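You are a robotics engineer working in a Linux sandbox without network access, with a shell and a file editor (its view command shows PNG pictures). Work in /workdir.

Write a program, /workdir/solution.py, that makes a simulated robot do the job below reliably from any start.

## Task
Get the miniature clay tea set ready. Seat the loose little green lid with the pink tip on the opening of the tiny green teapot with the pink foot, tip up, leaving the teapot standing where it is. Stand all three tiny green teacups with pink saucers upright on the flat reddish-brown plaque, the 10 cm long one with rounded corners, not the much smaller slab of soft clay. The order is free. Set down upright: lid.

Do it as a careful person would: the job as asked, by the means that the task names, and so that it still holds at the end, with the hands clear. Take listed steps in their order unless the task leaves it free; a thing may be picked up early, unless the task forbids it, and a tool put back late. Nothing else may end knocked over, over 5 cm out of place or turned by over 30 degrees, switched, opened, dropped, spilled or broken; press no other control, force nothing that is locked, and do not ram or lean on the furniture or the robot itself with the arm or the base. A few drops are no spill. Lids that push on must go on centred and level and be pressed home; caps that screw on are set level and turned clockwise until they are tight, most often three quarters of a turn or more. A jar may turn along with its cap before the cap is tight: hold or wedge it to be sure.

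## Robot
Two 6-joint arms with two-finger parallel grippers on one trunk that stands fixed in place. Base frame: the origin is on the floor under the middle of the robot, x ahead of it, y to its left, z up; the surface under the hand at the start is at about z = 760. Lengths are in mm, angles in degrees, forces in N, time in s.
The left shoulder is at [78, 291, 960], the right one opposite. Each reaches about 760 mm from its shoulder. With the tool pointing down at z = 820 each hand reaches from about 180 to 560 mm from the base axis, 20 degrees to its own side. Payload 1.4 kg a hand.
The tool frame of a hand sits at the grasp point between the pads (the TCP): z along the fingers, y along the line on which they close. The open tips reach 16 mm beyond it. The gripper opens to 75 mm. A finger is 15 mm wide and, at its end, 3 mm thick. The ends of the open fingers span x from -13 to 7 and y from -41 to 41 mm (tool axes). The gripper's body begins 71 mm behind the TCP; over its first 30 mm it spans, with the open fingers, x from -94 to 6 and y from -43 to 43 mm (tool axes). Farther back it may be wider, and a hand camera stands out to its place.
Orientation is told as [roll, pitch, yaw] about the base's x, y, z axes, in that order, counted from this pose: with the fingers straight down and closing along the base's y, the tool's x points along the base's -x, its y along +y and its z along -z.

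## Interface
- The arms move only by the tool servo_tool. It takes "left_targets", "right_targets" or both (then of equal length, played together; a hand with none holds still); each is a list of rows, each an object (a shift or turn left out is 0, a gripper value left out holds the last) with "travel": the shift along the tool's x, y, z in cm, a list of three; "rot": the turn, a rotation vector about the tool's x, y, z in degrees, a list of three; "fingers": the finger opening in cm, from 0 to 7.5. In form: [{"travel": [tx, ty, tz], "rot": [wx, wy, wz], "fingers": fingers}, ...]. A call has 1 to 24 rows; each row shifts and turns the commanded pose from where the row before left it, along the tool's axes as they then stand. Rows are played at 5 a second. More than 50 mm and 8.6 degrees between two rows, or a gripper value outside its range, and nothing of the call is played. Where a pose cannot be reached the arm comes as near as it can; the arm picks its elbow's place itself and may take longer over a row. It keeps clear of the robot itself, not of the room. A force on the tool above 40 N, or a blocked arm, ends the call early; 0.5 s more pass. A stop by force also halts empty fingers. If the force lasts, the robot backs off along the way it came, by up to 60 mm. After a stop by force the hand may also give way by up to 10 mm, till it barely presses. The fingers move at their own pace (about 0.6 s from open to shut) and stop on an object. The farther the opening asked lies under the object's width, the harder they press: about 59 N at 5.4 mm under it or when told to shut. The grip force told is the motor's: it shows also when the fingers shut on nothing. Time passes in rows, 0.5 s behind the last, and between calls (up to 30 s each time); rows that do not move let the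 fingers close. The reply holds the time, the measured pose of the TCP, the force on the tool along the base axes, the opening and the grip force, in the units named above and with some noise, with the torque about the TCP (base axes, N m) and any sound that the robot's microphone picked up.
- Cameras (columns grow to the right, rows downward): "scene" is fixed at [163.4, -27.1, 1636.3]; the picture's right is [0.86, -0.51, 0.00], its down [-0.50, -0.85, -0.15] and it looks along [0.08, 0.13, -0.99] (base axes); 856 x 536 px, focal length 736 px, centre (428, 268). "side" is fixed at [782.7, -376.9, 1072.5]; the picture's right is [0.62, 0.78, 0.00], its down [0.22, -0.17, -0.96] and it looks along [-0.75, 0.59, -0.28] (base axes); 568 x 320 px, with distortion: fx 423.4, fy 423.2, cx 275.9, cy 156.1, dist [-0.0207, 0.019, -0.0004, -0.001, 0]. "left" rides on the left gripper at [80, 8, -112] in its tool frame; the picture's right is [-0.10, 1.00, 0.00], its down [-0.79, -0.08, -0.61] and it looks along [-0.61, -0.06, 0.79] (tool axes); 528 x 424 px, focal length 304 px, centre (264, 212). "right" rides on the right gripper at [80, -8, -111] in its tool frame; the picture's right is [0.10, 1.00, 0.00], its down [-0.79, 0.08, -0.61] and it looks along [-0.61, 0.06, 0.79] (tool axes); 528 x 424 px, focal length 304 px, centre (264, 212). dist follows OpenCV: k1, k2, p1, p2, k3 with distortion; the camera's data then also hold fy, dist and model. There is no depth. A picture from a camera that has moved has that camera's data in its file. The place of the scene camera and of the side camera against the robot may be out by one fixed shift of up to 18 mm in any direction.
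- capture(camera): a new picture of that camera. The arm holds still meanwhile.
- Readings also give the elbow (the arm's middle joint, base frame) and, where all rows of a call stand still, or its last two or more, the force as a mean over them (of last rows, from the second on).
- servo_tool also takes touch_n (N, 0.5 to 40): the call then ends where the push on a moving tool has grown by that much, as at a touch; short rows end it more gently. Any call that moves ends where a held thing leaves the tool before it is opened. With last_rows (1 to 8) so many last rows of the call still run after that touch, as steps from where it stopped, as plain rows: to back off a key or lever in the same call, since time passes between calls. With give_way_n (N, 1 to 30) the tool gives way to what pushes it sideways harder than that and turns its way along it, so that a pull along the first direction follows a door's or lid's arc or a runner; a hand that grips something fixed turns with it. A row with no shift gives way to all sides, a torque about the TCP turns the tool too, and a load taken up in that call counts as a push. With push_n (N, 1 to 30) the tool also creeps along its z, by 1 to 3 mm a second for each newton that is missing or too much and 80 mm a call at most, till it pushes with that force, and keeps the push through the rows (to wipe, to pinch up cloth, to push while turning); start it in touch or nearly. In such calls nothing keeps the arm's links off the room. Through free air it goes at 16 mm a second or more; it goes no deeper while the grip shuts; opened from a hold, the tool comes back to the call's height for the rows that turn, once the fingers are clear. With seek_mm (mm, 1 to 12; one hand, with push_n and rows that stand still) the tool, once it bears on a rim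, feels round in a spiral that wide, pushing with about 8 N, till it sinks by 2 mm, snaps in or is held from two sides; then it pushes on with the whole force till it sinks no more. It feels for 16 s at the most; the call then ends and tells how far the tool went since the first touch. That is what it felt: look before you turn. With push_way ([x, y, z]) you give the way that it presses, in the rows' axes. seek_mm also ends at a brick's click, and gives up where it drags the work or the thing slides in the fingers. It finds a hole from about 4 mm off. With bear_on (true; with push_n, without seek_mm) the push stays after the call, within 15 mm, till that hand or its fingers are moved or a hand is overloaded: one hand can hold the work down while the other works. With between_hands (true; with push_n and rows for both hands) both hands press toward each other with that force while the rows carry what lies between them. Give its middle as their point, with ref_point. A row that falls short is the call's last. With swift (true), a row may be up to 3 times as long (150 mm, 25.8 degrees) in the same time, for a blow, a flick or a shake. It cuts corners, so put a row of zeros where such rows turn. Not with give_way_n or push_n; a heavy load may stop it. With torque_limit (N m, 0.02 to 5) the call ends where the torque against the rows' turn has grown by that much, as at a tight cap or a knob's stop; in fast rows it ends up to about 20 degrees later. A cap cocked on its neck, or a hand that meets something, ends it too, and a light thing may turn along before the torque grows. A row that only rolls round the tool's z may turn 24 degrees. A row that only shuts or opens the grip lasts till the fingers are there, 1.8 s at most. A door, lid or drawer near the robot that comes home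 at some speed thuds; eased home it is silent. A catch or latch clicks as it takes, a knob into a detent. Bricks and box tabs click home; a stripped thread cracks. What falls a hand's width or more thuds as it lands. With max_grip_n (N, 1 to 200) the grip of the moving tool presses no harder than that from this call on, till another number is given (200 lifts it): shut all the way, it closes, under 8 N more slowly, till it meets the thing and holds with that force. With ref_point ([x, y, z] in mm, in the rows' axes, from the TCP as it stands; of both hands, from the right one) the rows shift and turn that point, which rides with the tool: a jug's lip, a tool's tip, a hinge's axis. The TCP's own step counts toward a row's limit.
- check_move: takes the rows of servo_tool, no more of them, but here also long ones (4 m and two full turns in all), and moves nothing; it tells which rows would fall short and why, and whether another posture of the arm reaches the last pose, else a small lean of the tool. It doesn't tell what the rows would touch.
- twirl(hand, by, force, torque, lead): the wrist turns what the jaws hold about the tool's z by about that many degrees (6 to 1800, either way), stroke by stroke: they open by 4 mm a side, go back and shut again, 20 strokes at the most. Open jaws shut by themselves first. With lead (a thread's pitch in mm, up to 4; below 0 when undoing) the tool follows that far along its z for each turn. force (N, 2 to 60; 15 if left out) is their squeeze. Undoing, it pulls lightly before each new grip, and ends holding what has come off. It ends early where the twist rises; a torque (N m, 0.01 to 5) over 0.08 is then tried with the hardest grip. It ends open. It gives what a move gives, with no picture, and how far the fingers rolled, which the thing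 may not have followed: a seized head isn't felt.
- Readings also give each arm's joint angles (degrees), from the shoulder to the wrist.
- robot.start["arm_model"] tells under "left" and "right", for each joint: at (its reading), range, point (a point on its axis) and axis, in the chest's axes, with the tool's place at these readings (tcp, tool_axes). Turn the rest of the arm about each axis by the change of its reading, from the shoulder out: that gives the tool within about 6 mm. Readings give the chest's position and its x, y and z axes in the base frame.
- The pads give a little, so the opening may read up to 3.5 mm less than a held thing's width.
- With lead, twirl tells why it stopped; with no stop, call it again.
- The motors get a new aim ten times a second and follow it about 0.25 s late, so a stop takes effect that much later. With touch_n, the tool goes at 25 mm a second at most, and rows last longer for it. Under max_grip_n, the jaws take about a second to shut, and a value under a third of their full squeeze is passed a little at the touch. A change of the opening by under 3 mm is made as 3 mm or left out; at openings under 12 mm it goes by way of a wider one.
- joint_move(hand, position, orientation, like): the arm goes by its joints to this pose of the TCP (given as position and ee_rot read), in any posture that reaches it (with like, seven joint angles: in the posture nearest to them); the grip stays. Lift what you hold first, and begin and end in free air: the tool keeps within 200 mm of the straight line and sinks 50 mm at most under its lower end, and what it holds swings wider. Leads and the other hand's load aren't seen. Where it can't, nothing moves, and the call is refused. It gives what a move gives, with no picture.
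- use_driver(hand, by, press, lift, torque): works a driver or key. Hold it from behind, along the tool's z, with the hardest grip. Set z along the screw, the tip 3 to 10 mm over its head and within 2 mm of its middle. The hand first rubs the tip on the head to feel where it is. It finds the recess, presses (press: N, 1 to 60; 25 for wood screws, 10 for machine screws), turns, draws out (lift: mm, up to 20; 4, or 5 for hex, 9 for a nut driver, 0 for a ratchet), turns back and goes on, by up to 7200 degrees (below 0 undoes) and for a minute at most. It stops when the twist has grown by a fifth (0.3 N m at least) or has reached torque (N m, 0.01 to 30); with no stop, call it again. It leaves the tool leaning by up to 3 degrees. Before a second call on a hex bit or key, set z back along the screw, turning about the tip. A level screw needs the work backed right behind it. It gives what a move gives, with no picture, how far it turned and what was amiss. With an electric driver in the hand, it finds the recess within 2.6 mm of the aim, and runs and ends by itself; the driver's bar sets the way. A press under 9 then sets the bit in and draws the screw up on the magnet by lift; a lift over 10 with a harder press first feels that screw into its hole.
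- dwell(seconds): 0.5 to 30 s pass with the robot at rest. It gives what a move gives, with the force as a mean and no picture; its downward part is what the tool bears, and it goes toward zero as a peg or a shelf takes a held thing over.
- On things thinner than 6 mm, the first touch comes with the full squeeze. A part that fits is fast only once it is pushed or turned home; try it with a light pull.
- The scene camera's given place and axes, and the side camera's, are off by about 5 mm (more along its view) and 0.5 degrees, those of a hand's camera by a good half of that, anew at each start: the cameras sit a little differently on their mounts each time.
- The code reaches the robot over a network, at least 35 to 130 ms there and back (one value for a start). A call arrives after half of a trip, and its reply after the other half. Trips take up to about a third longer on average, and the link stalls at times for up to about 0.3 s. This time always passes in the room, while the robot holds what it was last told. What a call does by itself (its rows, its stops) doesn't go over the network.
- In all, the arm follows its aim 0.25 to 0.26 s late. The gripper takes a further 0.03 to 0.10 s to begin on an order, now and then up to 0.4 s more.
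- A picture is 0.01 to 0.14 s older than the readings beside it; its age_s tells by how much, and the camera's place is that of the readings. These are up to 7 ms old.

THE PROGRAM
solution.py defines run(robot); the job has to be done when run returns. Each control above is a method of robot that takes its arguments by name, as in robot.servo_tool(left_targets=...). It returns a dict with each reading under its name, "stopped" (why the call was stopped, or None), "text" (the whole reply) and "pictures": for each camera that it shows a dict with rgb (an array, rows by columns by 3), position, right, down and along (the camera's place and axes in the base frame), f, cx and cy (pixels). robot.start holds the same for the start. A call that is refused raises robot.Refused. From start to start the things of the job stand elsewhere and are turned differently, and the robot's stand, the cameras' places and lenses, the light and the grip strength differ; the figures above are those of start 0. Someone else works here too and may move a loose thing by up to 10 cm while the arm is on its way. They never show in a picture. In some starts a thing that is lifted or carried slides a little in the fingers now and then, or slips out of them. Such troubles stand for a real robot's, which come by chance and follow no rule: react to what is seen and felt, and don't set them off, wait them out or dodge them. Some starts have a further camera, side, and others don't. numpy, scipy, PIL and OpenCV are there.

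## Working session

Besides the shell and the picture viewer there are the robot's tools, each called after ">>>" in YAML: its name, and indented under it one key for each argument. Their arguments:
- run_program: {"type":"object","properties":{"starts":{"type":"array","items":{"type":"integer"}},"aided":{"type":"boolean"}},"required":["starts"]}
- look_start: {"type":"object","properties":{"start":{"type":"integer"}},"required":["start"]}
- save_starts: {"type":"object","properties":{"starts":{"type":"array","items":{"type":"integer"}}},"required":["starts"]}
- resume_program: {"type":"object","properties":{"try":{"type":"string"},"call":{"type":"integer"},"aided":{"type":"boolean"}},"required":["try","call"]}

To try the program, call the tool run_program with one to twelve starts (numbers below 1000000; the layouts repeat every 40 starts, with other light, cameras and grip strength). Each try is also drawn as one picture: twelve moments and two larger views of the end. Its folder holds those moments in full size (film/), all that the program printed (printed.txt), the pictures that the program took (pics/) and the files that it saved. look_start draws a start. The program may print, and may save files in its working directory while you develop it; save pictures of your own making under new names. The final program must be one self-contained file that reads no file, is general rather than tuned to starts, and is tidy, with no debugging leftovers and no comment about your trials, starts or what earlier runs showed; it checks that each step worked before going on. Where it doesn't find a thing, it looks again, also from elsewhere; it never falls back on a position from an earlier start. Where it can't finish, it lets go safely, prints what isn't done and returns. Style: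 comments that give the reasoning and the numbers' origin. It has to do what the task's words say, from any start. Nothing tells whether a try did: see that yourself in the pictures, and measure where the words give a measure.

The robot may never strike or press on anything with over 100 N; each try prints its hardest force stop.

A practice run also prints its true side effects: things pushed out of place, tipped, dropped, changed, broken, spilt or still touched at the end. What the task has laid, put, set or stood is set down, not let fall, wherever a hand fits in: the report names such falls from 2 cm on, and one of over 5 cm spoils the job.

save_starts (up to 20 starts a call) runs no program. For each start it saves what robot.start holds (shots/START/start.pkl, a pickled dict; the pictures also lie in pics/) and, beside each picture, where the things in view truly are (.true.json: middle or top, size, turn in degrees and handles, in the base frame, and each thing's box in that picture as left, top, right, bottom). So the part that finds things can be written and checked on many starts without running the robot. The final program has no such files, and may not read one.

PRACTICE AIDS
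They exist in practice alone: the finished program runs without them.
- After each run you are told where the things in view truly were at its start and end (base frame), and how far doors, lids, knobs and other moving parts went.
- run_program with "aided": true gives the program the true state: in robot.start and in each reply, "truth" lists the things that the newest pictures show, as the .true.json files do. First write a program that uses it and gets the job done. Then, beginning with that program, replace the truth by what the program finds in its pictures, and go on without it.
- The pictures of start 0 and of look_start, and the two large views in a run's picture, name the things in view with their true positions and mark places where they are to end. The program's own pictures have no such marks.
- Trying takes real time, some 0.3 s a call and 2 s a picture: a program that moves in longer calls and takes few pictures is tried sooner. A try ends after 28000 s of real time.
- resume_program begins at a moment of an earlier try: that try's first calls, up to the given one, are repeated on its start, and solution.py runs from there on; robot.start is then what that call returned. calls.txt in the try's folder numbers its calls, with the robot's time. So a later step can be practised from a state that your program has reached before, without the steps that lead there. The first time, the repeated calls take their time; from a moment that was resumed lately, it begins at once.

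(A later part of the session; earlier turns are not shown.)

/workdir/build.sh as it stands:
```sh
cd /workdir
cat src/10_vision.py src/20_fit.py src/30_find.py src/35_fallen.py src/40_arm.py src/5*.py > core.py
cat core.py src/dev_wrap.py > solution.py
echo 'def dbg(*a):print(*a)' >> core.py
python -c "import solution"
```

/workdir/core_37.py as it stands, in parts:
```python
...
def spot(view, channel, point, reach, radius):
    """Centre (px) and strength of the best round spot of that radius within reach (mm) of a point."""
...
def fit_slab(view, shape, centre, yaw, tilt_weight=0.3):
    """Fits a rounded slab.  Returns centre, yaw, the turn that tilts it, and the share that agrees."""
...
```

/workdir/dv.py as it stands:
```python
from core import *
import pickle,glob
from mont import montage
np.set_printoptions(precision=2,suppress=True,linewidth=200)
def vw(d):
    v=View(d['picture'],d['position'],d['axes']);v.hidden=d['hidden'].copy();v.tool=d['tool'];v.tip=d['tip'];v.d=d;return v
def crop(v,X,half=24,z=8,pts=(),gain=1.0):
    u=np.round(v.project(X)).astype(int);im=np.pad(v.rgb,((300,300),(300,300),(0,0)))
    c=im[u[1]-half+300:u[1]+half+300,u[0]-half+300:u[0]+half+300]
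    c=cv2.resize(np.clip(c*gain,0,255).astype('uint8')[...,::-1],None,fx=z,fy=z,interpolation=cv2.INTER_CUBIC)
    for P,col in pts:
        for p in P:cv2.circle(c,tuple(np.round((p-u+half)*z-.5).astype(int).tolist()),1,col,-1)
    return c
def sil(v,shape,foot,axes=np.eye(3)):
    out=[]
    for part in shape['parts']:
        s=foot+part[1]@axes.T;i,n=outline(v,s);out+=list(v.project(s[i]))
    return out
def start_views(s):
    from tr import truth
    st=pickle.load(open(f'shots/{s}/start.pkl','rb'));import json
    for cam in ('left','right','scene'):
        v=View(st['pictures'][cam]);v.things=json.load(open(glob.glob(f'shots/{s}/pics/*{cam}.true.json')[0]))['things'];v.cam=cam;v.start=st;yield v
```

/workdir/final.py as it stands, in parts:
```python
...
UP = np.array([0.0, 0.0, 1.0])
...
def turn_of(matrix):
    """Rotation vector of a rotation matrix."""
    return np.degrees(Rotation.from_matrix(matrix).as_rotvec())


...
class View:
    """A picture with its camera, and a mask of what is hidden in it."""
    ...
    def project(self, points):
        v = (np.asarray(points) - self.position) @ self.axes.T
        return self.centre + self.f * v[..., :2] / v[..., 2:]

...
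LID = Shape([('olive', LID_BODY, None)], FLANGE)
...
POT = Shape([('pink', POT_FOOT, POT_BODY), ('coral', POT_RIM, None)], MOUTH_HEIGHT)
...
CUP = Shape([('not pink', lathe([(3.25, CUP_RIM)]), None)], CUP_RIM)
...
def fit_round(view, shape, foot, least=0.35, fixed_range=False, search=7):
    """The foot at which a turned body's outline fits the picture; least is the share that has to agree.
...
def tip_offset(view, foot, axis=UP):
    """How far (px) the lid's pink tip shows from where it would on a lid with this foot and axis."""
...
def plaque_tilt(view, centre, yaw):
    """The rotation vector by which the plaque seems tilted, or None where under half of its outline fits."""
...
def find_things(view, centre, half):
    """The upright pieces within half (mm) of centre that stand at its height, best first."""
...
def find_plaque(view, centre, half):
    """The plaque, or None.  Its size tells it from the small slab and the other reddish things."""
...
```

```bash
                    self.go(*self.over(*pose, CRUISE), 35, **options)
        self.go(tip, axes, 35 if tip[2] > CRUISE - 30 else 20, rest=1, **options)

    def park(self):
        """Goes up and out to its own side, clear of the other arm and of the scene camera's view."""
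        home = np.array([330, 360 * np.sign(self.shoulder[1]), TABLE + 200])
        if apart(self.tip, home) > 30:
            self.fly(*self.easy_pose(home))

    # Fine moves

    @property
    def trail(self):
        """Where friction leaves the tool after a stroke through free air, from its command: about 1 mm off
        sideways, and above it by 0.8 degrees at the shoulder."""
        return self.heading(self.tcp, self.read_axes) @ [1.0, 1.2, 0.0135 * apart(self.tcp, self.shoulder)]

    def aim_for(self, tip):
        """The command at which a stroke through free air leaves the tip at that point."""
        return self.tcp + tip - self.tip - self.trail

    def stroke(self, end, aim_axes, height):
        """Comes down to the commanded point end from that much above it.  A swing to one side at the top
        first frees all joints, so that they always stick the same way.  Returns how far above the command
        the tool has stayed."""
        top = end + height * UP
        rows = self.rows_to(np.r_[self.aim[:2], top[2]], self.aim_axes, 40)
        for point, pace in ((top + self.heading(self.tcp, self.read_axes) @ [-9, 7, 0], 8), (top, 3), (end, 2.5)):
            rows += self.rows_to(point, aim_axes, pace)
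        self.play(rows)
        return self.tcp[2] - self.aim[2]

    def press(self, free_lag, step):
        """Steps down until the tool is held up: it no longer follows, and it is two steps farther behind
        its command than in free air.  The joints are so soft that this is a push of a few newtons."""
        free_lag = np.clip(free_lag, self.trail[2] - 1.5, self.trail[2] + 1.5)
        for _ in range(10):
            before = self.tcp[2]
            self.nudge(-step * UP)
            if self.tcp[2] - self.aim[2] > free_lag + 2 * step and before - self.tcp[2] < step / 4:
                dbg('press', _, free_lag, self.tcp[2] - self.aim[2])  # dev
                return
        raise Setback('there is nothing to touch')

    def touch(self, tip):
        """Goes down until the tool is held up, which is expected with the tip at that point.  Heights are
        read to within about 7 mm, so a stop much higher up is the hand meeting something else."""
        self.press(self.stroke(self.aim_for(tip + 5 * UP), self.aim_axes, 15), 2.5)
        self.relax()
        dbg('touch', self.tip[2] - tip[2])  # dev
        if self.tip[2] > tip[2] + 18:
            self.halt('the hand is held up too early')

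    # Pictures

    def capture(self):
        """A new picture.  The camera's place in it also tells the newest pose."""
        picture = self.robot.capture(camera=self.name)['pictures'][self.name]
        self.read_axes = camera_axes(picture).T @ self.camera_axes
        self.tcp = picture['position'] - self.read_axes @ self.camera_told
        return picture

    def view_of(self, picture):
        """A picture just taken as a view, with what the gripper hides marked."""
        tcp, axes = self.tcp, self.axes
        view = View(picture, tcp + axes @ self.camera, self.camera_axes @ axes.T)
        for side in (1, -1):
            for piece in (FINGER_TIP, FINGER_ROOT):
                view.cover(tcp + ((piece + [0, self.width / 2, 0]) * [1, side, 1]) @ axes.T, view.hidden)
        view.cover(tcp + GRIPPER_BODY @ axes.T, view.hidden)
        return view

    def look(self):
        return self.view_of(self.capture())
EOF
cat > src/50_job.py <<'EOF'


# ---------------------------------------------------------------------------------------------------
# The job
# ---------------------------------------------------------------------------------------------------

MIDDLE = np.array([400, 0, TABLE])  # of the table that the arms reach
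HOVER = np.array([15.0, 0.0, 110.0])  # the tip from a point that is looked at: it then shows above the fingers
# From the cruising height a picture covers about 400 by 200 mm, so the first grid overlaps well, and the
# second adds the edges of the reach and other angles.
FIRST_STATIONS = [(x, y) for y in (-150, 150) for x in (260, 370, 480)]
MORE_STATIONS = [(x, y) for y in (-320, -10, 10, 320) for x in (230, 320, 420, 530)]

GAP = 24.0  # the opening for the lid: 6 mm to spare on both sides
SQUEEZE = 20  # N: holds a piece of a few grams against a push on the teapot's rim, and is a third of the full grip
EMPTY = 0.8  # an opening under this means that the fingers have shut on nothing
PATIENCE = 1800  # s after which no further step is begun: five times what the job takes

# Places on the plaque, about its middle: two zigzags with 30 mm between neighbours, which leaves room for
# the open fingers, and 14 mm or more between a saucer and the edge.
SPOTS = np.array([(-28, 9, 0), (0, -9, 0), (28, 9, 0), (-28, -12, 0), (0, 12, 0), (28, -12, 0)], float)

# Points from the tip, in the tool's axes.  HAND fills the open fingers and the gripper's front, with some
# margin; NEAR is the fingers' last 20 mm, open and shut, and the start of the camera's line of sight.
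HAND = np.array([(x, side * (GAP / 2 + thick), 16 - back)
                 for back, thick in ((10, 8), (25, 12), (40, 18), (55, 26), (70, 34), (87, 36))
                 for side in (-1, 0, 1) for x in np.linspace(9, -8 - 1.05 * back, 2 + back // 25)]) - TIP
NEAR = np.array([(x, y, -back) for back in (0, 10, 20) for x in (5.3, -5.3 - 0.9 * back) for y in (-16, -6, 6, 16)]
                + [(0.53 * far, 0, -0.85 * far) for far in (12, 20, 28, 36)])

# Poses to choose from.  A lean points the fingers away from the camera's side, which lengthens the reach.
LEANS = (-8, -4, 0, 4, 8, 12, 16, 20, 25, 30)
MOST_LEAN = 32  # the gripper's body is then still 20 mm above the table
YAWS = np.arange(-105, 106, 7.5)

LIDS, CUPS = ('lid', 'fallen lid'), ('cup', 'fallen cup')
# What a hand holds: its foot and axes in the tool's axes, and the foot and tool axes at which it was taken.
Load = namedtuple('Load', 'kind foot axes origin')


class Job:
    def __init__(self, robot):
        self.robot = robot
        self.arms = [Arm(robot, 'left'), Arm(robot, 'right')]
        self.arm = self.arms[0]  # the one at work; the other is parked
        self.leads = []  # where pieces were last seen; each is looked at again before it is used
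        self.plaque = self.load = self.lid_tip = None
        self.handled = []  # (kind, point) where a piece was gripped or has left the hand
        self.first_scene, self.strays = View(robot.start['pictures']['scene']), []

    def take(self, arm):
        """Makes this the arm at work, with the other one out of its way."""
        if arm is not self.arm:
            self.arm.park()
            self.arm = arm
        if not arm.calibrated and self.plaque:
            self.calibrate()

    def calibrate(self):
        """Finds the camera's place from the fingertips, and the tool's true lean from the plaque, which lies
        level.  The second, nearer picture corrects what the first has left."""
        arm = self.arm
        arm.calibrated = True
        for height in (110, 80):
            arm.fly(*arm.easy_pose(self.plaque.foot, np.array([20, 0, height])) or (arm.tip, arm.axes), fingers=75)
            picture = arm.capture()
            camera = fit_mount(picture, arm.camera_axes, arm.camera_told, arm.width)
            if camera is not None:
                arm.camera = camera
            view = arm.view_of(picture)
            plaque = find_plaque(view, self.plaque.foot, 150)
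            if plaque:
                self.plaque, tilt = plaque, plaque_tilt(view, *plaque)
                if tilt is not None:
                    arm.lean = arm.lean - arm.heading(arm.tcp, arm.read_axes).T @ tilt
        dbg('calibrated', arm.name, arm.lean, camera, tilt if plaque else 'no plaque')  # dev

    # Looking

    def note_view(self):
        """Takes a picture from a safe height, and notes all that it shows."""
        view = self.arm.look()
        centre, half = view.at_height(view.centre - (0, 60), TABLE), 220  # the part above the fingers
        view.plaque = find_plaque(view, centre, half)
        for thing in find_things(view, centre, half):
            if thing.kind == 'cup' and self.is_placed(view, thing.foot):
                thing = Thing('placed cup', thing.score, level(view, thing.foot, CUP_RIM, TABLE + PLAQUE_TOP))
            view.things.append(thing)
        view.things += self.fallen_things(view, centre, half)
        self.leads = view.things + [lead for lead in self.leads
                                    if all(apart(lead.foot, thing.foot) > 15 for thing in view.things)]
        self.plaque = view.plaque or self.plaque
        self.arm.views.append(view.free_space())
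        return view

    @staticmethod
    def is_placed(view, foot):
        """Whether a cup has its whole saucer (radius 8) on the plaque; where the plaque shows only in part,
        whether there is red round the cup."""
        if view.plaque:
            return over_plaque(level(view, foot, CUP_RIM, TABLE + PLAQUE_TOP), view.plaque, 9)
        return np.median(view.values('is red', circle(foot + 5 * UP, 13))) > RED

    def fallen_things(self, view, centre, half):
        """Toppled pieces look much like other bits of clay, so only those count that lie where one has been
        handled, or where the scene camera, good to about 30 mm, has seen something new.  They rank below
        upright pieces, and lower still if they lie far off or on a spot that was never seen bare."""
        things = []
        for kind in sorted({kind for kind, _ in self.handled}):
            for thing in find_fallen(without_pot(view, view.things), kind, centre, half):
                away = min(apart(thing.foot, point) for other, point in self.handled if other == kind)
                new = any(apart(thing.foot, stray) < 45 for stray in self.strays)
                if (away < 20 or new) and all(apart(thing.foot, other.foot) > 12 for other in view.things):
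                    was_bare = away < 20 or self.crowding(circle(thing.foot, 4)) < 18
                    things.append(thing._replace(score=0.8 * thing.score - away / 300 - 0.5 * (not was_bare)))
        return things

    def scene(self):
        """The scene camera's view, with both hands out of the way."""
        for arm in self.arms:
            arm.park()
        return View(self.robot.capture(camera='scene')['pictures']['scene'])

    def look_for_strays(self):
        """Notes where the piece that was handled last may have rolled to, as weak leads."""
        kind, point = self.handled[-1]
        self.strays = [spot for spot in new_spots(self.first_scene, self.scene()) if apart(spot, point) < 300]
        dbg('strays', np.array(self.strays)[..., :2].round().tolist())  # dev
        self.leads += [Thing('fallen ' + kind, -0.2 - apart(spot, point) / 300, spot) for spot in self.strays + [point]]

    def visit(self, station):
        self.take(self.arms[int(station[1] < 0)])
        pose = self.arm.easy_pose(np.r_[station, CRUISE + 10])
        if pose:
            self.arm.fly(*pose, fingers=75)
            self.note_view()

    def survey(self):
        """Only the plaque is large enough for the scene camera; the pieces need the hands' cameras."""
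        self.first_scene = self.scene()
        self.plaque = find_plaque(self.first_scene, MIDDLE, 350)
        for station in FIRST_STATIONS:
            self.visit(station)

    def search(self, found, near):
        """Looks from one station after the other, the nearest first, until found() gives something."""
        for station in sorted(FIRST_STATIONS + MORE_STATIONS, key=lambda s: np.hypot(*(near[:2] - s))):
            if found():
                break
            self.visit(station)
        return found()

    def observe(self, point):
        """Looks down at a point; with the arm at work, unless the point is far to its side or from it."""
        def trouble(arm):
            return abs(arm.bearing(point)) > 75, apart(point, arm.shoulder) > 610, arm is not self.arm

        point = np.r_[point[:2], TABLE]
        for arm in sorted(self.arms, key=trouble):
            if arm.easy_pose(point, HOVER):
                self.take(arm)
                arm.fly(*arm.easy_pose(point, HOVER) or (arm.tip, arm.axes))
                return self.note_view()
        raise Setback('the place is out of reach')

    def lead_on(self, kinds, near=MIDDLE):
        """The likeliest place of a thing of these kinds."""
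        leads = self.search(lambda: [lead for lead in self.leads if lead.kind in kinds], near)
        if not leads:
            raise Setback('no %s is to be seen' % kinds[0])
        return max(leads, key=lambda lead: lead.score)

    def locate(self, *kinds):
        """Brings a hand over a thing of these kinds.  Returns the view and the thing.  A lead is used up by
        looking at it; 35 mm cover the difference between the two arms' readings."""
        lead = self.lead_on(kinds)
        for _ in range(8):
            self.drop_leads(kinds, lead.foot)
            view = self.observe(lead.foot)
            near = [thing for thing in view.things if thing.kind in kinds and apart(thing.foot, lead.foot) < 35]
            if near:
                return view, max(near, key=lambda thing: thing.score - apart(thing.foot, lead.foot) / 50)
            lead = self.lead_on(kinds, lead.foot)
        raise Setback('no %s is where it seemed to be' % kinds[0])

    def drop_leads(self, kinds, point):
        self.leads = [lead for lead in self.leads if lead.kind not in kinds or apart(lead.foot, point) > 25]

    def look_at_plaque(self):
        """A view from over the plaque."""
        near = self.plaque.foot if self.plaque else MIDDLE
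        for _ in range(2):
            if not self.search(lambda: self.plaque, near):
                break
            view = self.observe(self.plaque.foot)
            self.plaque = view.plaque
            if view.plaque:
                return view
        raise Setback('the plaque is not to be seen')

    def close_look(self, kind, foot, within):
        """A new view, and the foot of the piece in it.  Someone may have moved the piece meanwhile."""
        view = self.arm.look()
        near = [thing.foot for thing in find_things(view, foot, within) if thing.kind == kind]
        if not near:
            raise Setback('the %s is no longer there' % kind)
        return view, min(near, key=lambda other: apart(other, foot))

    # Planning.  Costs are scaled so that 1 is a slight drawback: a wrist turned by 60 degrees, three
    # points of the hand in space that was not seen free, a change of arms.

    def crowding(self, points):
        """How many of these points no picture has shown to be free.  No clay thing stands 100 mm high."""
        points = points[points[:, 2] < TABLE + 100]
        for view in self.arm.views:
            free = view.values('bare', points) > 0
            if view.plaque:
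                free |= over_plaque(view.at_height(view.project(points), TABLE + PLAQUE_TOP), view.plaque, 0)
            points = points[~free]
        return len(points)

    def pose_cost(self, arm, tip, lean, yaw, care=0.3):
        """What speaks against working in a pose: a straight elbow, a twisted wrist, no room to lift the
        hand for a stroke, having been blocked there, and things in the hand's way, weighed by care."""
        axes, yaw = tool_axes(0, -lean, yaw), (yaw + 180) % 360 - 180
        cost = arm.strain(tip, axes) + ((yaw - arm.bearing(tip)) / 60) ** 2
        if cost == np.inf or abs(yaw) > 130 or not arm.reaches(tip + 35 * UP, axes):
            return np.inf
        for point, pose in arm.blocked:
            cost += 40 * (apart(tip, point) < 30 and np.linalg.norm(turn_of(axes.T @ pose)) < 20)
        return cost + (care and care * self.crowding(tip + HAND @ axes.T))

    def choose_arm(self, source, target):
        """The arm that does a transfer with more ease, and without reaching far across the trunk."""
        def cost(arm):
            def at(tip, lean):
                return min(self.pose_cost(arm, tip, lean, yaw, care=0) for yaw in YAWS[::4])

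            ends = min(at(source, lean) + at(target, lean) + ((lean - 4) / 7) ** 2 for lean in LEANS)
            return ends + sum((arm.bearing(tip) / 70) ** 4 for tip in (source, target)) + (arm is not self.arm)

        return min(self.arms, key=cost)

    def plan(self, source, target, usual_lean, grip_cost=lambda yaw: 0.0):
        """The tool's axes at both ends of a transfer.  The lean is the same at both, so that the piece stays
        upright; a small one is best, since the fingers' ends then lie nearly flat on the table."""
        options = []
        for lean in LEANS:
            a, first = min((self.pose_cost(self.arm, source, lean, yaw) + grip_cost(yaw), yaw) for yaw in YAWS)
            b, second = min((self.pose_cost(self.arm, target, lean, yaw), yaw) for yaw in YAWS)
            options.append((a + b + ((lean - 4) / usual_lean) ** 2, lean, first, second))
        cost, lean, first, second = min(options)
        dbg('plan', self.arm.name, cost, lean, first, second)  # dev
        if cost == np.inf:
            raise Setback('the transfer is out of reach')
        return tool_axes(0, -lean, first), tool_axes(0, -lean, second)

    # Gripping and carrying

    def feel_floor(self, spot):
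        """Height of the surface at a bare spot, felt with shut fingers."""
        arm = self.arm
        arm.nudge(spot + 28 * UP - arm.tip, step=8)
        arm.touch(spot)
        floor = arm.floor
        dbg('floor', floor - spot[2])  # dev
        arm.nudge(34 * UP, step=8)
        return floor

    def straddle(self, find, foot, heights, shift=np.zeros(3)):
        """Sets the open fingertips on both sides of a piece whose floor is known.  find(view, foot) finds it
        anew; heights are the least, the wanted and the greatest height of the fingers' ends at its axis.
        Sideways 2.5 mm are enough: the pads are 11 mm wide, and they centre the piece as they shut."""
        def height(tip):
            return (tip - foot) @ arm.axes[:, 2] / arm.axes[2, 2]

        def in_place():
            dbg('straddle', count, arm.tip - foot - shift, height(arm.tip))  # dev
            return apart(arm.tip, foot + shift) < 2.5 and least < height(arm.tip) < greatest

        arm = self.arm
        least, wanted, greatest = heights
        end, aim_axes = arm.aim_for(foot + shift + (wanted - height(foot + shift)) * UP), arm.aim_axes
        for count in range(10):
            if arm.stroke(end, aim_axes, 22) > arm.trail[2] + 10:
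                arm.halt('something is in the way of the fingers')
            above = height(arm.tip) - wanted
            for _ in range(6):  # going on downwards needs no new stroke, as no joint has to turn back
                if height(arm.tip) > greatest and apart(arm.tip, foot + shift) < 3:
                    arm.nudge(-0.7 * UP)
            arm.relax()
            if count % 3 == 0 or in_place():
                view = arm.look()
                foot = find(view, foot)
                if in_place():
                    return view, foot
            # Strokes scatter by some tenths of a mm; a falling gain keeps that from building up.
            end = end + max(0.4, 0.9 / (1 + count / 2)) * np.r_[(foot + shift - arm.tip)[:2], -above]
        raise Setback('the fingers do not get into place')

    def shut_on(self, kind, foot, least, most):
        """Shuts the fingers; the opening tells whether they hold the piece where they should."""
        arm = self.arm
        arm.grip(0, max_grip_n=SQUEEZE)
        dbg('shut', arm.width, arm.tip - foot)  # dev
        if not least < arm.width < most:
            arm.grip(20)
            raise Setback('the fingers do not get hold of the %s' % kind)
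        self.load = Load(kind, arm.axes.T @ (foot - arm.tip), arm.axes.T, (foot, arm.axes))

    @property
    def held(self):
        """The foot of the piece in the hand."""
        return self.arm.tip + self.arm.axes @ self.load.foot

    def check_hold(self):
        if self.arm.width < EMPTY:
            raise Setback('the %s has slipped out' % self.load.kind)

    def carry(self, foot, axes):
        """Carries the load until its foot is at that point.  It is kept under 45 mm, so that a slip does no
        harm, and therefore goes round taller things."""
        def crowding(way):
            return self.crowding(np.concatenate([point + circle(-4 * UP, 14, 6) for point, _ in way]))

        arm = self.arm
        tip = foot - axes @ self.load.foot
        if not arm.reaches(tip, axes):
            raise Setback('the place is out of reach')
        arm.nudge((foot[2] + 5 - self.held[2]) * UP, step=8)  # friction takes 5 mm off a lift
        self.check_hold()
        arm.go(tip, axes, 15, crowding, rest=1)
        self.check_hold()

    def set_down(self, foot):
        self.arm.touch(self.arm.tip + foot - self.held)
        self.let_go()

    def let_go(self):
        """Opens just wide enough to clear a saucer, and lifts the hand."""
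        self.arm.grip(max(self.arm.width + 10, 16))
        self.forget_load()
        self.arm.nudge(36 * UP, step=6)

    def forget_load(self):
        """Notes where the load has left the hand, in case it has toppled there."""
        if self.load:
            self.handled.append((self.load.kind, self.held))
        self.load = None

    # The cups

    def cups_left(self):
        """The next step for the cups, or None if three stand on the plaque."""
        placed = [thing.foot for thing in self.look_at_plaque().things if thing.kind == 'placed cup']
        dbg('placed', len(placed))  # dev
        return None if len(placed) >= 3 else lambda: self.move_cup(placed)

    def move_cup(self, placed):
        centre, yaw = self.plaque
        spots = centre + SPOTS @ turn([0, 0, yaw]).T + PLAQUE_TOP * UP
        spot = max(spots, key=lambda spot: min([30] + [apart(spot, foot) for foot in placed]))
        arm = self.choose_arm(self.lead_on(CUPS).foot + 8 * UP, spot + 6 * UP)
        if arm is not self.arm:  # this arm reads the plaque's place differently
            self.take(arm)
            spot = spot + self.look_at_plaque().plaque.foot - centre
        view, cup = self.locate(*CUPS)
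        if cup.kind != 'cup':
            return self.set_upright('cup', cup.foot, view.things)

        # The pads should miss the handle.  Beside the tray's wall, which is as high as a cup, the fingers
        # have to shut along the wall, best with their straight side to it.
        handle = handle_direction(view, cup.foot)
        normal, gap = nearest_wall(view, cup.foot)
        beside, inside = 0 < gap < 20, -19 < gap <= 0

        def grip_cost(yaw):
            ahead, across, _ = normal @ turn([0, 0, yaw])
            on_handle = np.sin(np.radians(yaw - handle)) ** 4
            return 5 * on_handle + (100 * beside + 2 * inside) * across ** 2 - beside * ahead

        pick, place = self.plan(cup.foot + 8 * UP, spot + 6 * UP, 8, grip_cost)
        dbg('cup', cup.foot, handle, normal, gap)  # dev
        handle_between = abs(turn([0, 0, handle])[:, 0] @ pick[:, 1]) > 0.6
        self.pick_cup(cup.foot, pick, 26 if handle_between else 20, 2 * beside * normal, gap <= 0)
        self.leads = [lead for lead in self.leads if apart(lead.foot, cup.foot) > 20]

        # The hand stops just past the spot, where the cup does not hide it, and looks: the plaque may have
        # been moved, and the readings shift with the posture.
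        self.carry(spot + 26 * UP - 14 * unit(place[:, 0] * [1, 1, 0]), place)
        spot = bare_spot(self.arm.look(), 'is red', RED, spot, 15)
        dbg('spot', spot - self.held)  # dev
        self.carry(spot + 20 * UP, place)
        self.set_down(spot)

    def pick_cup(self, foot, axes, gap, shift, on_tray):
        """Grips a cup by its wall, which lies between the saucer's top at 2.8 mm and the rim at 8.4 mm."""
        def find(view, foot):
            foot = next((thing.foot for thing in find_things(view, foot, 8) if thing.kind == 'cup'), foot)
            return level(view, fit_round(view, CUP, foot, 0.2, fixed_range=True, search=3), CUP_RIM, foot[2])

        arm = self.arm
        self.handled.append(('cup', foot))
        arm.fly(foot + 55 * UP, axes, fingers=0)
        view, foot = self.close_look('cup', foot + 4 * on_tray * UP, 25)  # the tray's floor is 4 mm thick
        # The floor is felt a little way off, where the fingers cannot land on the saucer or the handle.
        spot = bare_spot(view, 'wood', 0.6, foot, 19) if on_tray else bare_spot(view, 'plain', PLAIN, foot, 25)
        foot = level(view, foot, CUP_RIM, self.feel_floor(spot))
        arm.nudge(foot + 30 * UP - arm.tip, step=8, fingers=gap, rest=1)
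        view, foot = self.close_look('cup', foot, 15)
        _, foot = self.straddle(find, find(view, foot), (4.0, 5.8, 7.2), shift)
        self.shut_on('cup', foot, 6, 17)  # the wall is 9.6 mm wide, with the handle 16

    # The lid

    def lid_left(self):
        """The next step for the lid, or None if it is seated.  An open mouth is under half as bright as the table."""
        lead = self.lead_on(['pot'])
        self.take(min(self.arms, key=lambda arm: apart(lead.foot, arm.shoulder)))
        view, pot = self.locate('pot')
        if np.median(view.values('dark', circle(pot.foot + MOUTH_HEIGHT * UP, 2))) > -70:
            return lambda: self.move_lid(pot.foot)
        return None if self.lid_sits(pot.foot) else lambda: self.free_lid(pot.foot)

    def lid_sits(self, pot):
        """Whether the lid's tip stands over the middle of the teapot, seen from close by.  Play and lumps
        make up to 1.5 mm; with the plug caught on the rim the tip is 3 mm or more off."""
        arm = self.arm
        arm.fly(*arm.easy_pose(pot, 70 * UP, arm.bearing(pot)) or (arm.tip, arm.axes))
        view, pot = self.close_look('pot', pot, 30)
        foot = fit_round(view, CLOSED_POT, pot, 0.25, fixed_range=True) + SEAT * UP
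        dbg('sits', np.linalg.norm(tip_offset(view, foot)) / view.scale(foot))  # dev
        return np.linalg.norm(tip_offset(view, foot)) / view.scale(foot) < 1.9

    def move_lid(self, pot):
        arm = self.choose_arm(self.lead_on(LIDS).foot + 3 * UP, pot + 25 * UP)
        if arm is not self.arm:  # this arm reads the teapot's place differently
            self.take(arm)
            pot = self.locate('pot')[1].foot
        view, lid = self.locate(*LIDS)
        if lid.kind != 'lid':
            return self.set_upright('lid', lid.foot, view.things)
        pick, place = self.plan(lid.foot + 3 * UP, pot + 25 * UP, 5)
        self.pick_lid(lid.foot, pick)
        self.seat_lid(pot, place)

    def pick_lid(self, foot, axes):
        """Grips the lid by its flange.  The fingers have to end below the flange's widest point at 4.6 mm, or
        they ride up on it, and above the plug at 2.5 mm, or they would stand on the teapot's rim."""
        def find(view, foot):
            return level(view, fit_round(view, LID, foot), FLANGE, foot[2])

        arm = self.arm
        self.handled.append(('lid', foot))
        arm.fly(foot + 42 * UP, axes, fingers=GAP)
        foot = self.close_fit(foot, 25)
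        arm.nudge(foot + 22 * UP - arm.tip, step=5)
        foot = self.close_fit(foot, 12)
        arm.touch(foot + UP)  # the open fingers feel the table on both sides of the lid
        view = arm.look()
        foot = find(view, level(view, foot, FLANGE, arm.floor))
        view, foot = self.straddle(find, foot, (2.5, 3.2, 3.6))

        # Shut fingers hide most of the lid's outline, so from here on it is followed by its tip.
        self.lid_tip = tip_offset(view, foot)
        self.shut_on('lid', foot, 10.2, 11.8)  # 11.7 mm less the pads' give; the upper disc has 8.9
        view = arm.look()
        uv = view.project(foot + LID_TIP * UP) + tip_offset(view, foot) - self.lid_tip
        foot = view.at_height(uv, foot[2] + LID_TIP) - LID_TIP * UP
        self.load = self.load._replace(foot=arm.axes.T @ (foot - arm.tip))

    def close_fit(self, foot, within):
        """The foot of the lid under the hand, with its distance taken from its size."""
        view, foot = self.close_look('lid', foot, within)
        return fit_round(view, LID, foot)

    def look_past_lid(self):
        """A view in which the lid in the hand is marked as hiding what is behind it.  A lid that has slid by
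        more than its play would go in askew, and is put back."""
        self.check_hold()
        view, axes = self.arm.look(), self.arm.axes @ self.load.axes
        slide = (tip_offset(view, self.held, axes[:, 2]) - self.lid_tip) / view.scale(self.held)
        dbg('slide', slide, self.arm.width)  # dev
        if np.linalg.norm(slide) > 1.2:
            raise Setback('the lid has slid in the fingers')
        view.cover(self.held + LID_BODY @ axes.T, view.hidden)
        return view

    def seat_lid(self, pot, axes):
        """Lowers the plug into the mouth with light strokes.  It lets go only when the plug is in."""
        arm = self.arm
        ahead, across, mouth = unit(-axes[:, 0] * [1, 1, 0]), axes[:, 1], MOUTH_HEIGHT * UP

        # Held a little past the teapot, the lid leaves the whole mouth in view.  The teapot may have been
        # moved by up to 100 mm meanwhile.
        for _ in range(3):
            self.carry(pot + mouth + 10 * ahead + 17 * UP, axes)
            view = self.look_past_lid()
            pots = [thing.foot for thing in find_things(view, pot, 130) if thing.kind == 'pot']
            if not pots:
                raise Setback('the teapot is no longer there')
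            shift, pot = apart(pot, pots[0]), pots[0]
            if shift < 15:
                break

        # A first stroke ends in the air.  It shows how the arm trails here, and gives a close picture in
        # which the mouth's middle is tied to the outline that will stay in view.
        pot = fit_round(view, POT, pot)
        end, aim_axes = pot + mouth + 8 * ahead + 3 * UP + arm.tcp - self.held, arm.aim_axes
        free_lag = arm.stroke(end, aim_axes, 18)
        view = self.look_past_lid()
        pot = fit_round(view, MOUTH, fit_round(view, POT, pot), fixed_range=True, search=0)
        shape = imprint(view, POT, pot)

        # The camera looks at a slant, so 1 mm of error in the rim's height puts the mouth 0.6 mm off.  The
        # plug is therefore first set on the rim, 2.7 mm to the side, where the picture is sure.  After that
        # each stroke aims where the mouth most likely is: within 0.6 mm of where it shows, but not where
        # the plug has already stood on the rim.
        goal, rim_felt = 2.7 * across, False
        end = end + pot + mouth + goal - self.held - 2.5 * UP
        grid = np.c_[np.mgrid[-2:2.01:0.1, -2:2.01:0.1].reshape(2, -1).T, np.zeros(41 * 41)]
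        belief = np.exp(-(grid ** 2).sum(1) / (2 * 0.6 ** 2))
        for count in range(16):
            arm.stroke(end, aim_axes, 24)
            arm.press(free_lag, 1.5)
            view = self.look_past_lid()
            seen = fit_round(view, shape, pot, fixed_range=True)
            resting = level(view, seen, MOUTH_HEIGHT, self.held[2] - MOUTH_HEIGHT)
            if not rim_felt and abs((self.held - resting) @ across) > 1.2 and apart(self.held, resting) < 6:
                dbg('lip', resting[2] - pot[2])  # dev
                rim_felt, end, pot = True, end + (resting - pot) * UP, resting
            pot = level(view, seen, MOUTH_HEIGHT, pot[2])
            offset = self.held - pot - mouth
            dbg('stroke', count, goal[:2], offset, pot)  # dev
            if rim_felt and apart(offset, np.zeros(3)) < 1.8 and offset[2] < -0.6:  # a touch repeats to 0.2 mm
                dbg('pushed', offset[2], self.load.foot)  # dev
                arm.relax()
                return self.let_go()
            belief *= 1 - 0.7 * np.exp(-((grid - offset)[:, :2] ** 2).sum(1) / (2 * 0.4 ** 2))
            miss = (goal - offset) * [1, 1, 0]
            aim = grid[belief.argmax()] if rim_felt else goal
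            end, goal = end + aim - goal + (0.7 if count < 2 else 0.5) * miss, aim
        raise Setback('the lid does not go in')

    def free_lid(self, pot):
        """Takes a lid that sits askew off the teapot, with the fingers just above the rim's top at 23 mm,
        and sets it on the table."""
        def find(view, foot):
            return level(view, fit_round(view, CLOSED_POT, foot, 0.2, fixed_range=True), MOUTH_HEIGHT, foot[2])

        arm = self.arm
        axes = self.plan(pot + 25 * UP, pot + 25 * UP, 5)[0]
        arm.fly(pot + 70 * UP, axes, fingers=0)
        view, pot = self.close_look('pot', pot, 25)
        spot = bare_spot(view, 'plain', PLAIN, pot, 32)
        spot[2] = self.feel_floor(spot)
        pot = level(view, pot, MOUTH_HEIGHT, spot[2])
        arm.nudge(pot + 50 * UP - arm.tip, step=8, fingers=GAP, rest=1)
        view, pot = self.close_look('pot', pot, 15)
        _, pot = self.straddle(find, find(view, pot), (23.2, 24.2, 25.0))
        self.shut_on('lid', pot + MOUTH_HEIGHT * UP, 6, 13)  # any wider, and it would be the teapot's rim
        self.load = self.load._replace(origin=(spot, axes))
        self.carry(spot + 38 * UP, axes)
        self.set_down(spot)
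        self.look_for_strays()

    # Toppled pieces

    def set_upright(self, kind, foot, things):
        """Turns a toppled piece towards upright, by as much as the hand can lean to both sides, and sets it
        on the bare table.  From a tilt of under 45 degrees it settles on its base; from more, it comes to
        rest in the next attitude, and is taken again."""
        def compare(view, foot, axes, reach):
            return match(without_pot(view, find_things(view, foot, 45)), body, foot, axes, reach)

        def find(view, foot, reach=5):
            scores, feet = compare(view, foot, [axis], reach)
            dbg('match', scores[0], feet[0] - foot)  # dev
            if scores[0] < 0.15:
                raise Setback('the toppled %s has moved' % kind)
            return feet[0]

        arm, body = self.arm, BODIES[kind]
        self.handled.append((kind, foot))
        # The wrist leans farthest to both sides about 330 mm from the shoulder.
        easy = foot + np.clip(330 - apart(foot, arm.shoulder), -100, 70) * turn([0, 0, arm.bearing(foot)])[:, 0]
        arm.fly(*arm.easy_pose(easy, HOVER) or (arm.tip, arm.axes))
        spot = bare_spot(self.note_view(), 'plain', PLAIN, easy, 30)
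        self.drop_leads(['fallen ' + kind], foot)

        # One picture may fit two attitudes; three from different sides do not.
        axes, scores = attitudes(body, 10), 0
        for yaw in (-70, 0, 70):
            pose = arm.easy_pose(foot, 55 * UP, np.clip(arm.bearing(foot) + yaw, -100, 100))
            if pose:
                arm.fly(*pose, fingers=body.width + 13)
                view = arm.look()
                arm.views.append(view.free_space())
                scores = scores + compare(view, foot, axes, 14)[0]
        axis = axes[np.argmax(scores)]
        height = max(resting_height(body, axis), FLANGE)
        pots = [thing.foot for thing in things if thing.kind == 'pot']
        pick, place = self.plan_turn(foot + height * UP, axis, spot + 6 * UP, pots)

        arm.fly(foot + 45 * UP, pick)
        foot = find(arm.look(), foot, 22)
        arm.nudge(foot + 27 * UP - arm.tip, step=5)
        foot = find(arm.look(), foot, 12)
        arm.touch(foot + 7 * UP)
        view = arm.look()
        foot = find(view, level(view, foot, 6, arm.floor), 8)
        # The fingers reach 2 mm past the widest disc's middle, so that it lies well on the pads.
        _, foot = self.straddle(find, foot, (height - 5, height - 2.2, height - 1.2), 2.5 * pick[:, 2] * [1, 1, 0])
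        self.shut_on(kind, foot + height * UP, 0.55 * body.width, body.width + 4)
        self.carry(spot + 38 * UP, place)  # high enough to pass over the teapot
        self.set_down(spot + 7 * UP)
        self.look_for_strays()

    def plan_turn(self, centre, axis, spot, pots):
        """The tool's axes for gripping a toppled piece across its widest disc, and for setting it down turned
        towards upright.  Where no such grip is to be had, the piece is only moved to that spot.  A leaning
        hand lies low, so things in its way count ten times as much as otherwise."""
        @lru_cache(None)
        def at_spot(lean, yaw):
            return self.pose_cost(self.arm, spot, lean, yaw, care=3)

        def in_pot(axes):
            points = centre + NEAR @ axes.T
            return sum(apart(point, pot) < 11 and point[2] < TABLE + 24 for pot in pots for point in points)

        # A grip is (yaw, lean at the start, lean at the end, direction of the piece's axis from the yaw).
        tilt, azimuth = np.degrees(np.arccos(axis[2])), round(direction(axis))
        grips = [(yaw, lean, lean, azimuth - yaw) for yaw in YAWS[::2] for lean in LEANS[1::2]]
        for sign, twist in ((-1, 0), (1, 180)):
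            grips += [(yaw, sign * lean, sign * max(lean - tilt, -MOST_LEAN), twist)
                      for yaw in ([azimuth - twist] if tilt < 170 else YAWS[::2]) for lean in (MOST_LEAN, 27, 18, 9, 0)]
        options = []
        for start, first, second, twist in grips:
            cost = self.pose_cost(self.arm, centre, first, start, care=3) + 20 * in_pot(tool_axes(0, -first, start))
            # Each degree of turn gains a half; large leans and a grip askew to the disc lose a little.
            cost += (first ** 2 + second ** 2) / 400 - abs(first - second) / 2 + 2 * np.sign(first - second)
            cost += 8 * np.sin(np.radians(twist)) ** 2 * np.sin(np.radians(tilt))
            for end in YAWS if cost < np.inf else YAWS[:1]:
                next_turn = min(9, at_spot(-MOST_LEAN, end + twist), at_spot(MOST_LEAN, end + twist + 180)) / 2
                options.append((cost + at_spot(second, end) + next_turn, first, start, second, end))
        cost, first, start, second, end = min(options)
        dbg('turn', tilt, azimuth, cost, first, start, second, end)  # dev
        if cost > 30:  # a mere move through free space costs under 20
            raise Setback('the toppled piece lies out of reach, or among other things')
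        return tool_axes(0, -first, start), tool_axes(0, -second, end)

    # Keeping at it

    def recover(self):
        """Puts back what the hand still holds, lifts the hand clear and looks where things have got to."""
        arm = self.arm
        arm.relax()
        if self.load and arm.width > EMPTY:
            foot, axes = self.load.origin
            self.carry(foot + 34 * UP, axes)
            self.set_down(foot)
        self.forget_load()
        if arm.tip[2] < TABLE + 60:
            arm.go(*arm.over(arm.tip, arm.axes, arm.tip[2] + 50), 8, fingers=max(arm.width, GAP))
        if self.handled:
            self.look_for_strays()

    def unload(self):
        """Sets the load down on whatever is right under the hand."""
        if self.load:
            self.set_down(np.r_[self.held[:2], TABLE + 10])

    def attempt(self, step):
        """Takes a step and gives its result.  After a setback it puts the hand in order and gives False.
        A picture in which a fit breaks down is a setback like any other."""
        for action in (step, self.recover, self.recover, self.unload):
            try:
                result = action()
                return result if action is step else False
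            except (Setback, self.robot.Refused, ValueError, cv2.error) as setback:
                dbg('SETBACK', setback)  # dev
                if action is step:
                    self.trouble = str(setback)
        return False

    def persist(self, next_step, most):
        """Looks what is left of a task and does that, in up to so many steps.  Returns None once nothing is
        left, otherwise the last trouble."""
        self.trouble = 'the steps had no effect'
        for taken in range(most + 1):
            step = self.attempt(next_step)
            if step is None:
                return None
            if taken == most or max(arm.time for arm in self.arms) > PATIENCE:
                return self.trouble
            if step:
                self.attempt(step)


def run(robot):
    job = Job(robot)
    job.attempt(job.survey)
    # A toppled piece takes up to three more steps.  The second round checks that all still holds at the end.
    for _ in range(2):
        troubles = {'the lid is not seated on the teapot': job.persist(job.lid_left, 7),
                    'not all three cups stand on the plaque': job.persist(job.cups_left, 12)}
    for arm in job.arms:
        job.attempt(arm.park)
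    undone = ['%s (%s)' % item for item in troubles.items() if item[1]]
    print('Not done: %s.' % '; '.join(undone) if undone else 'Done: the lid is seated, and three cups are on the plaque.')
EOF
python - <<'EOF'
p='/workdir/src/50_job.py'; s=open(p).read()
s=s.replace("self.plaque = self.load = self.lid_tip = None","self.plaque = self.load = self.lid_tip = self.trouble = None")
s=s.replace("""    print('Not done: %s.' % '; '.join(undone) if undone else 'Done: the lid is seated, and three cups are on the plaque.')""","""    print('Not done: %s.' % '; '.join(undone) if undone else 'Done: the lid is seated and the cups are on the plaque.')""")
s=s.replace("for count in range(16):\n            arm.stroke","for count in range(16):\n            arm.stroke")
open(p,'w').write(s)
EOF
cat > final.sh <<'EOF'
cd /workdir
cat src/10_vision.py src/20_fit.py src/30_find.py src/35_fallen.py src/40_arm.py src/50_job.py | grep -v '  # dev$' > final.py
python -c "import final" && cp final.py solution.py
grep -n "dbg\|# dev" final.py; awk 'length>120{print FILENAME": "FNR": "length}' final.py; wc final.py
EOF
sh final.sh; python -m pyflakes final.py 2>&1 | head; sh build.sh
```

```text
 1612 11717 84619 final.py
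python3.13: No module named pyflakes
```

```bash
cd /workdir && cat > lint.py <<'EOF'
import ast,symtable,builtins,re
src=open('final.py').read();import final
def walk(t):
    for s in t.get_symbols():
        if s.is_global() and s.is_referenced() and not hasattr(final,s.get_name()) and not hasattr(builtins,s.get_name()):print('undefined',t.get_name(),s.get_name())
        if t.get_type()=='function' and s.is_local() and not s.is_referenced() and s.get_name() not in('_','self') and not any(s.get_name() in [x.get_name() for x in c.get_symbols()] for c in t.get_children()):print('unused',t.get_name(),s.get_name())
    for c in t.get_children():walk(c)
walk(symtable.symtable(src,'f','exec'))
tree=ast.parse(src)
used={n.id for n in ast.walk(tree) if isinstance(n,ast.Name) and isinstance(n.ctx,ast.Load)}|{n.attr for n in ast.walk(tree) if isinstance(n,ast.Attribute) and isinstance(n.ctx,ast.Load)}
defs={n.name for n in ast.walk(tree) if isinstance(n,(ast.FunctionDef,ast.ClassDef))}|{t.id for n in tree.body if isinstance(n,ast.Assign) for x in n.targets for t in ast.walk(x) if isinstance(t,ast.Name)}|{n.attr for n in ast.walk(tree) if isinstance(n,ast.Attribute) and isinstance(n.ctx,ast.Store)}
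print('never used',defs-used)
attrs={n.attr for n in ast.walk(tree) if isinstance(n,ast.Attribute) and isinstance(n.value,ast.Name) and n.value.id in('self','arm','view','job','shape','body','thing','lead','plaque')}
print('attrs not defined',attrs-defs)
EOF
python lint.py; cat > an56.py <<'EOF'
from dv import *
import core_37 as O
worst=0;n=0
for f in sorted(glob.glob('runs/033*/log.pkl'))[:4]:
    for d in pickle.load(open(f,'rb')):
        v=vw(d);o=O.View(d['picture'],d['position'],d['axes']);o.hidden=d['hidden'].copy()
        c=np.r_[d['tip'][:2],760]
        a,b=find_things(v,c,60),O.find_things(o,c,60)
        assert len(a)==len(b),(a,b)
        for x,y in zip(a,b):
            assert np.allclose(x.foot,y.foot)
            S={'lid':(LID,O.LID),'pot':(POT,O.POT),'cup':(CUP,O.CUP)}[x.kind]
            g,share=O.fit_round(o,S[1],y.foot)
            try:h=fit_round(v,S[0],x.foot);worst=max(worst,abs(g-h).max());n+=1;assert share>=0.35
            except Setback:assert share<0.35
            if x.kind=='lid':assert np.allclose(tip_offset(v,g),O.spot(o,'pink',g+11*UP,4,1.5)[0]-o.project(g+11*UP),atol=1e-4)
        p=find_plaque(v,c,150)
        if p:
            t=plaque_tilt(v,*p);_,_,T,sh=O.fit_slab(o,O.PLAQUE,*p,tilt_weight=0.05)
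            assert (t is None)==(sh<=0.55) and (t is None or np.allclose(t,turn_of(T),atol=1e-3))
print(n,worst)
EOF
python an56.py; sh build.sh
```

```text
undefined top colour
undefined top profile
undefined top x
undefined top z
undefined top thick
undefined top y
undefined top back
undefined top side
undefined top far
unused lathe n
unused rounded_slab profile
unused rounded_slab x
unused rounded_slab y
unused rounded_slab nx
unused rounded_slab ny
unused lambda r
unused camera_axes picture
unused finger_outline width
unused genexpr .0
unused genexpr .0
unused attitudes step
unused easy_pose point
unused easy_pose offset
unused easy_pose yaw
unused genexpr .0
unused lambda way
unused poses shift
unused poses lean
unused genexpr .0
unused genexpr .0
unused genexpr .0
unused genexpr .0
unused genexpr .0
unused look_for_strays kind
unused drop_leads kinds
unused drop_leads point
unused genexpr .0
unused genexpr .0
unused genexpr .0
unused lambda yaw
unused genexpr .0
unused genexpr .0
unused lambda spot
unused genexpr .0
unused plan_turn sign
unused genexpr .0
unused genexpr .0
never used {'run', '__init__'}
attrs not defined {'anchor', 'score', 'tilts', '_replace', 'parts', 'kind', 'foot', 'discs', 'yaw', 'weights'}
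217 0
```

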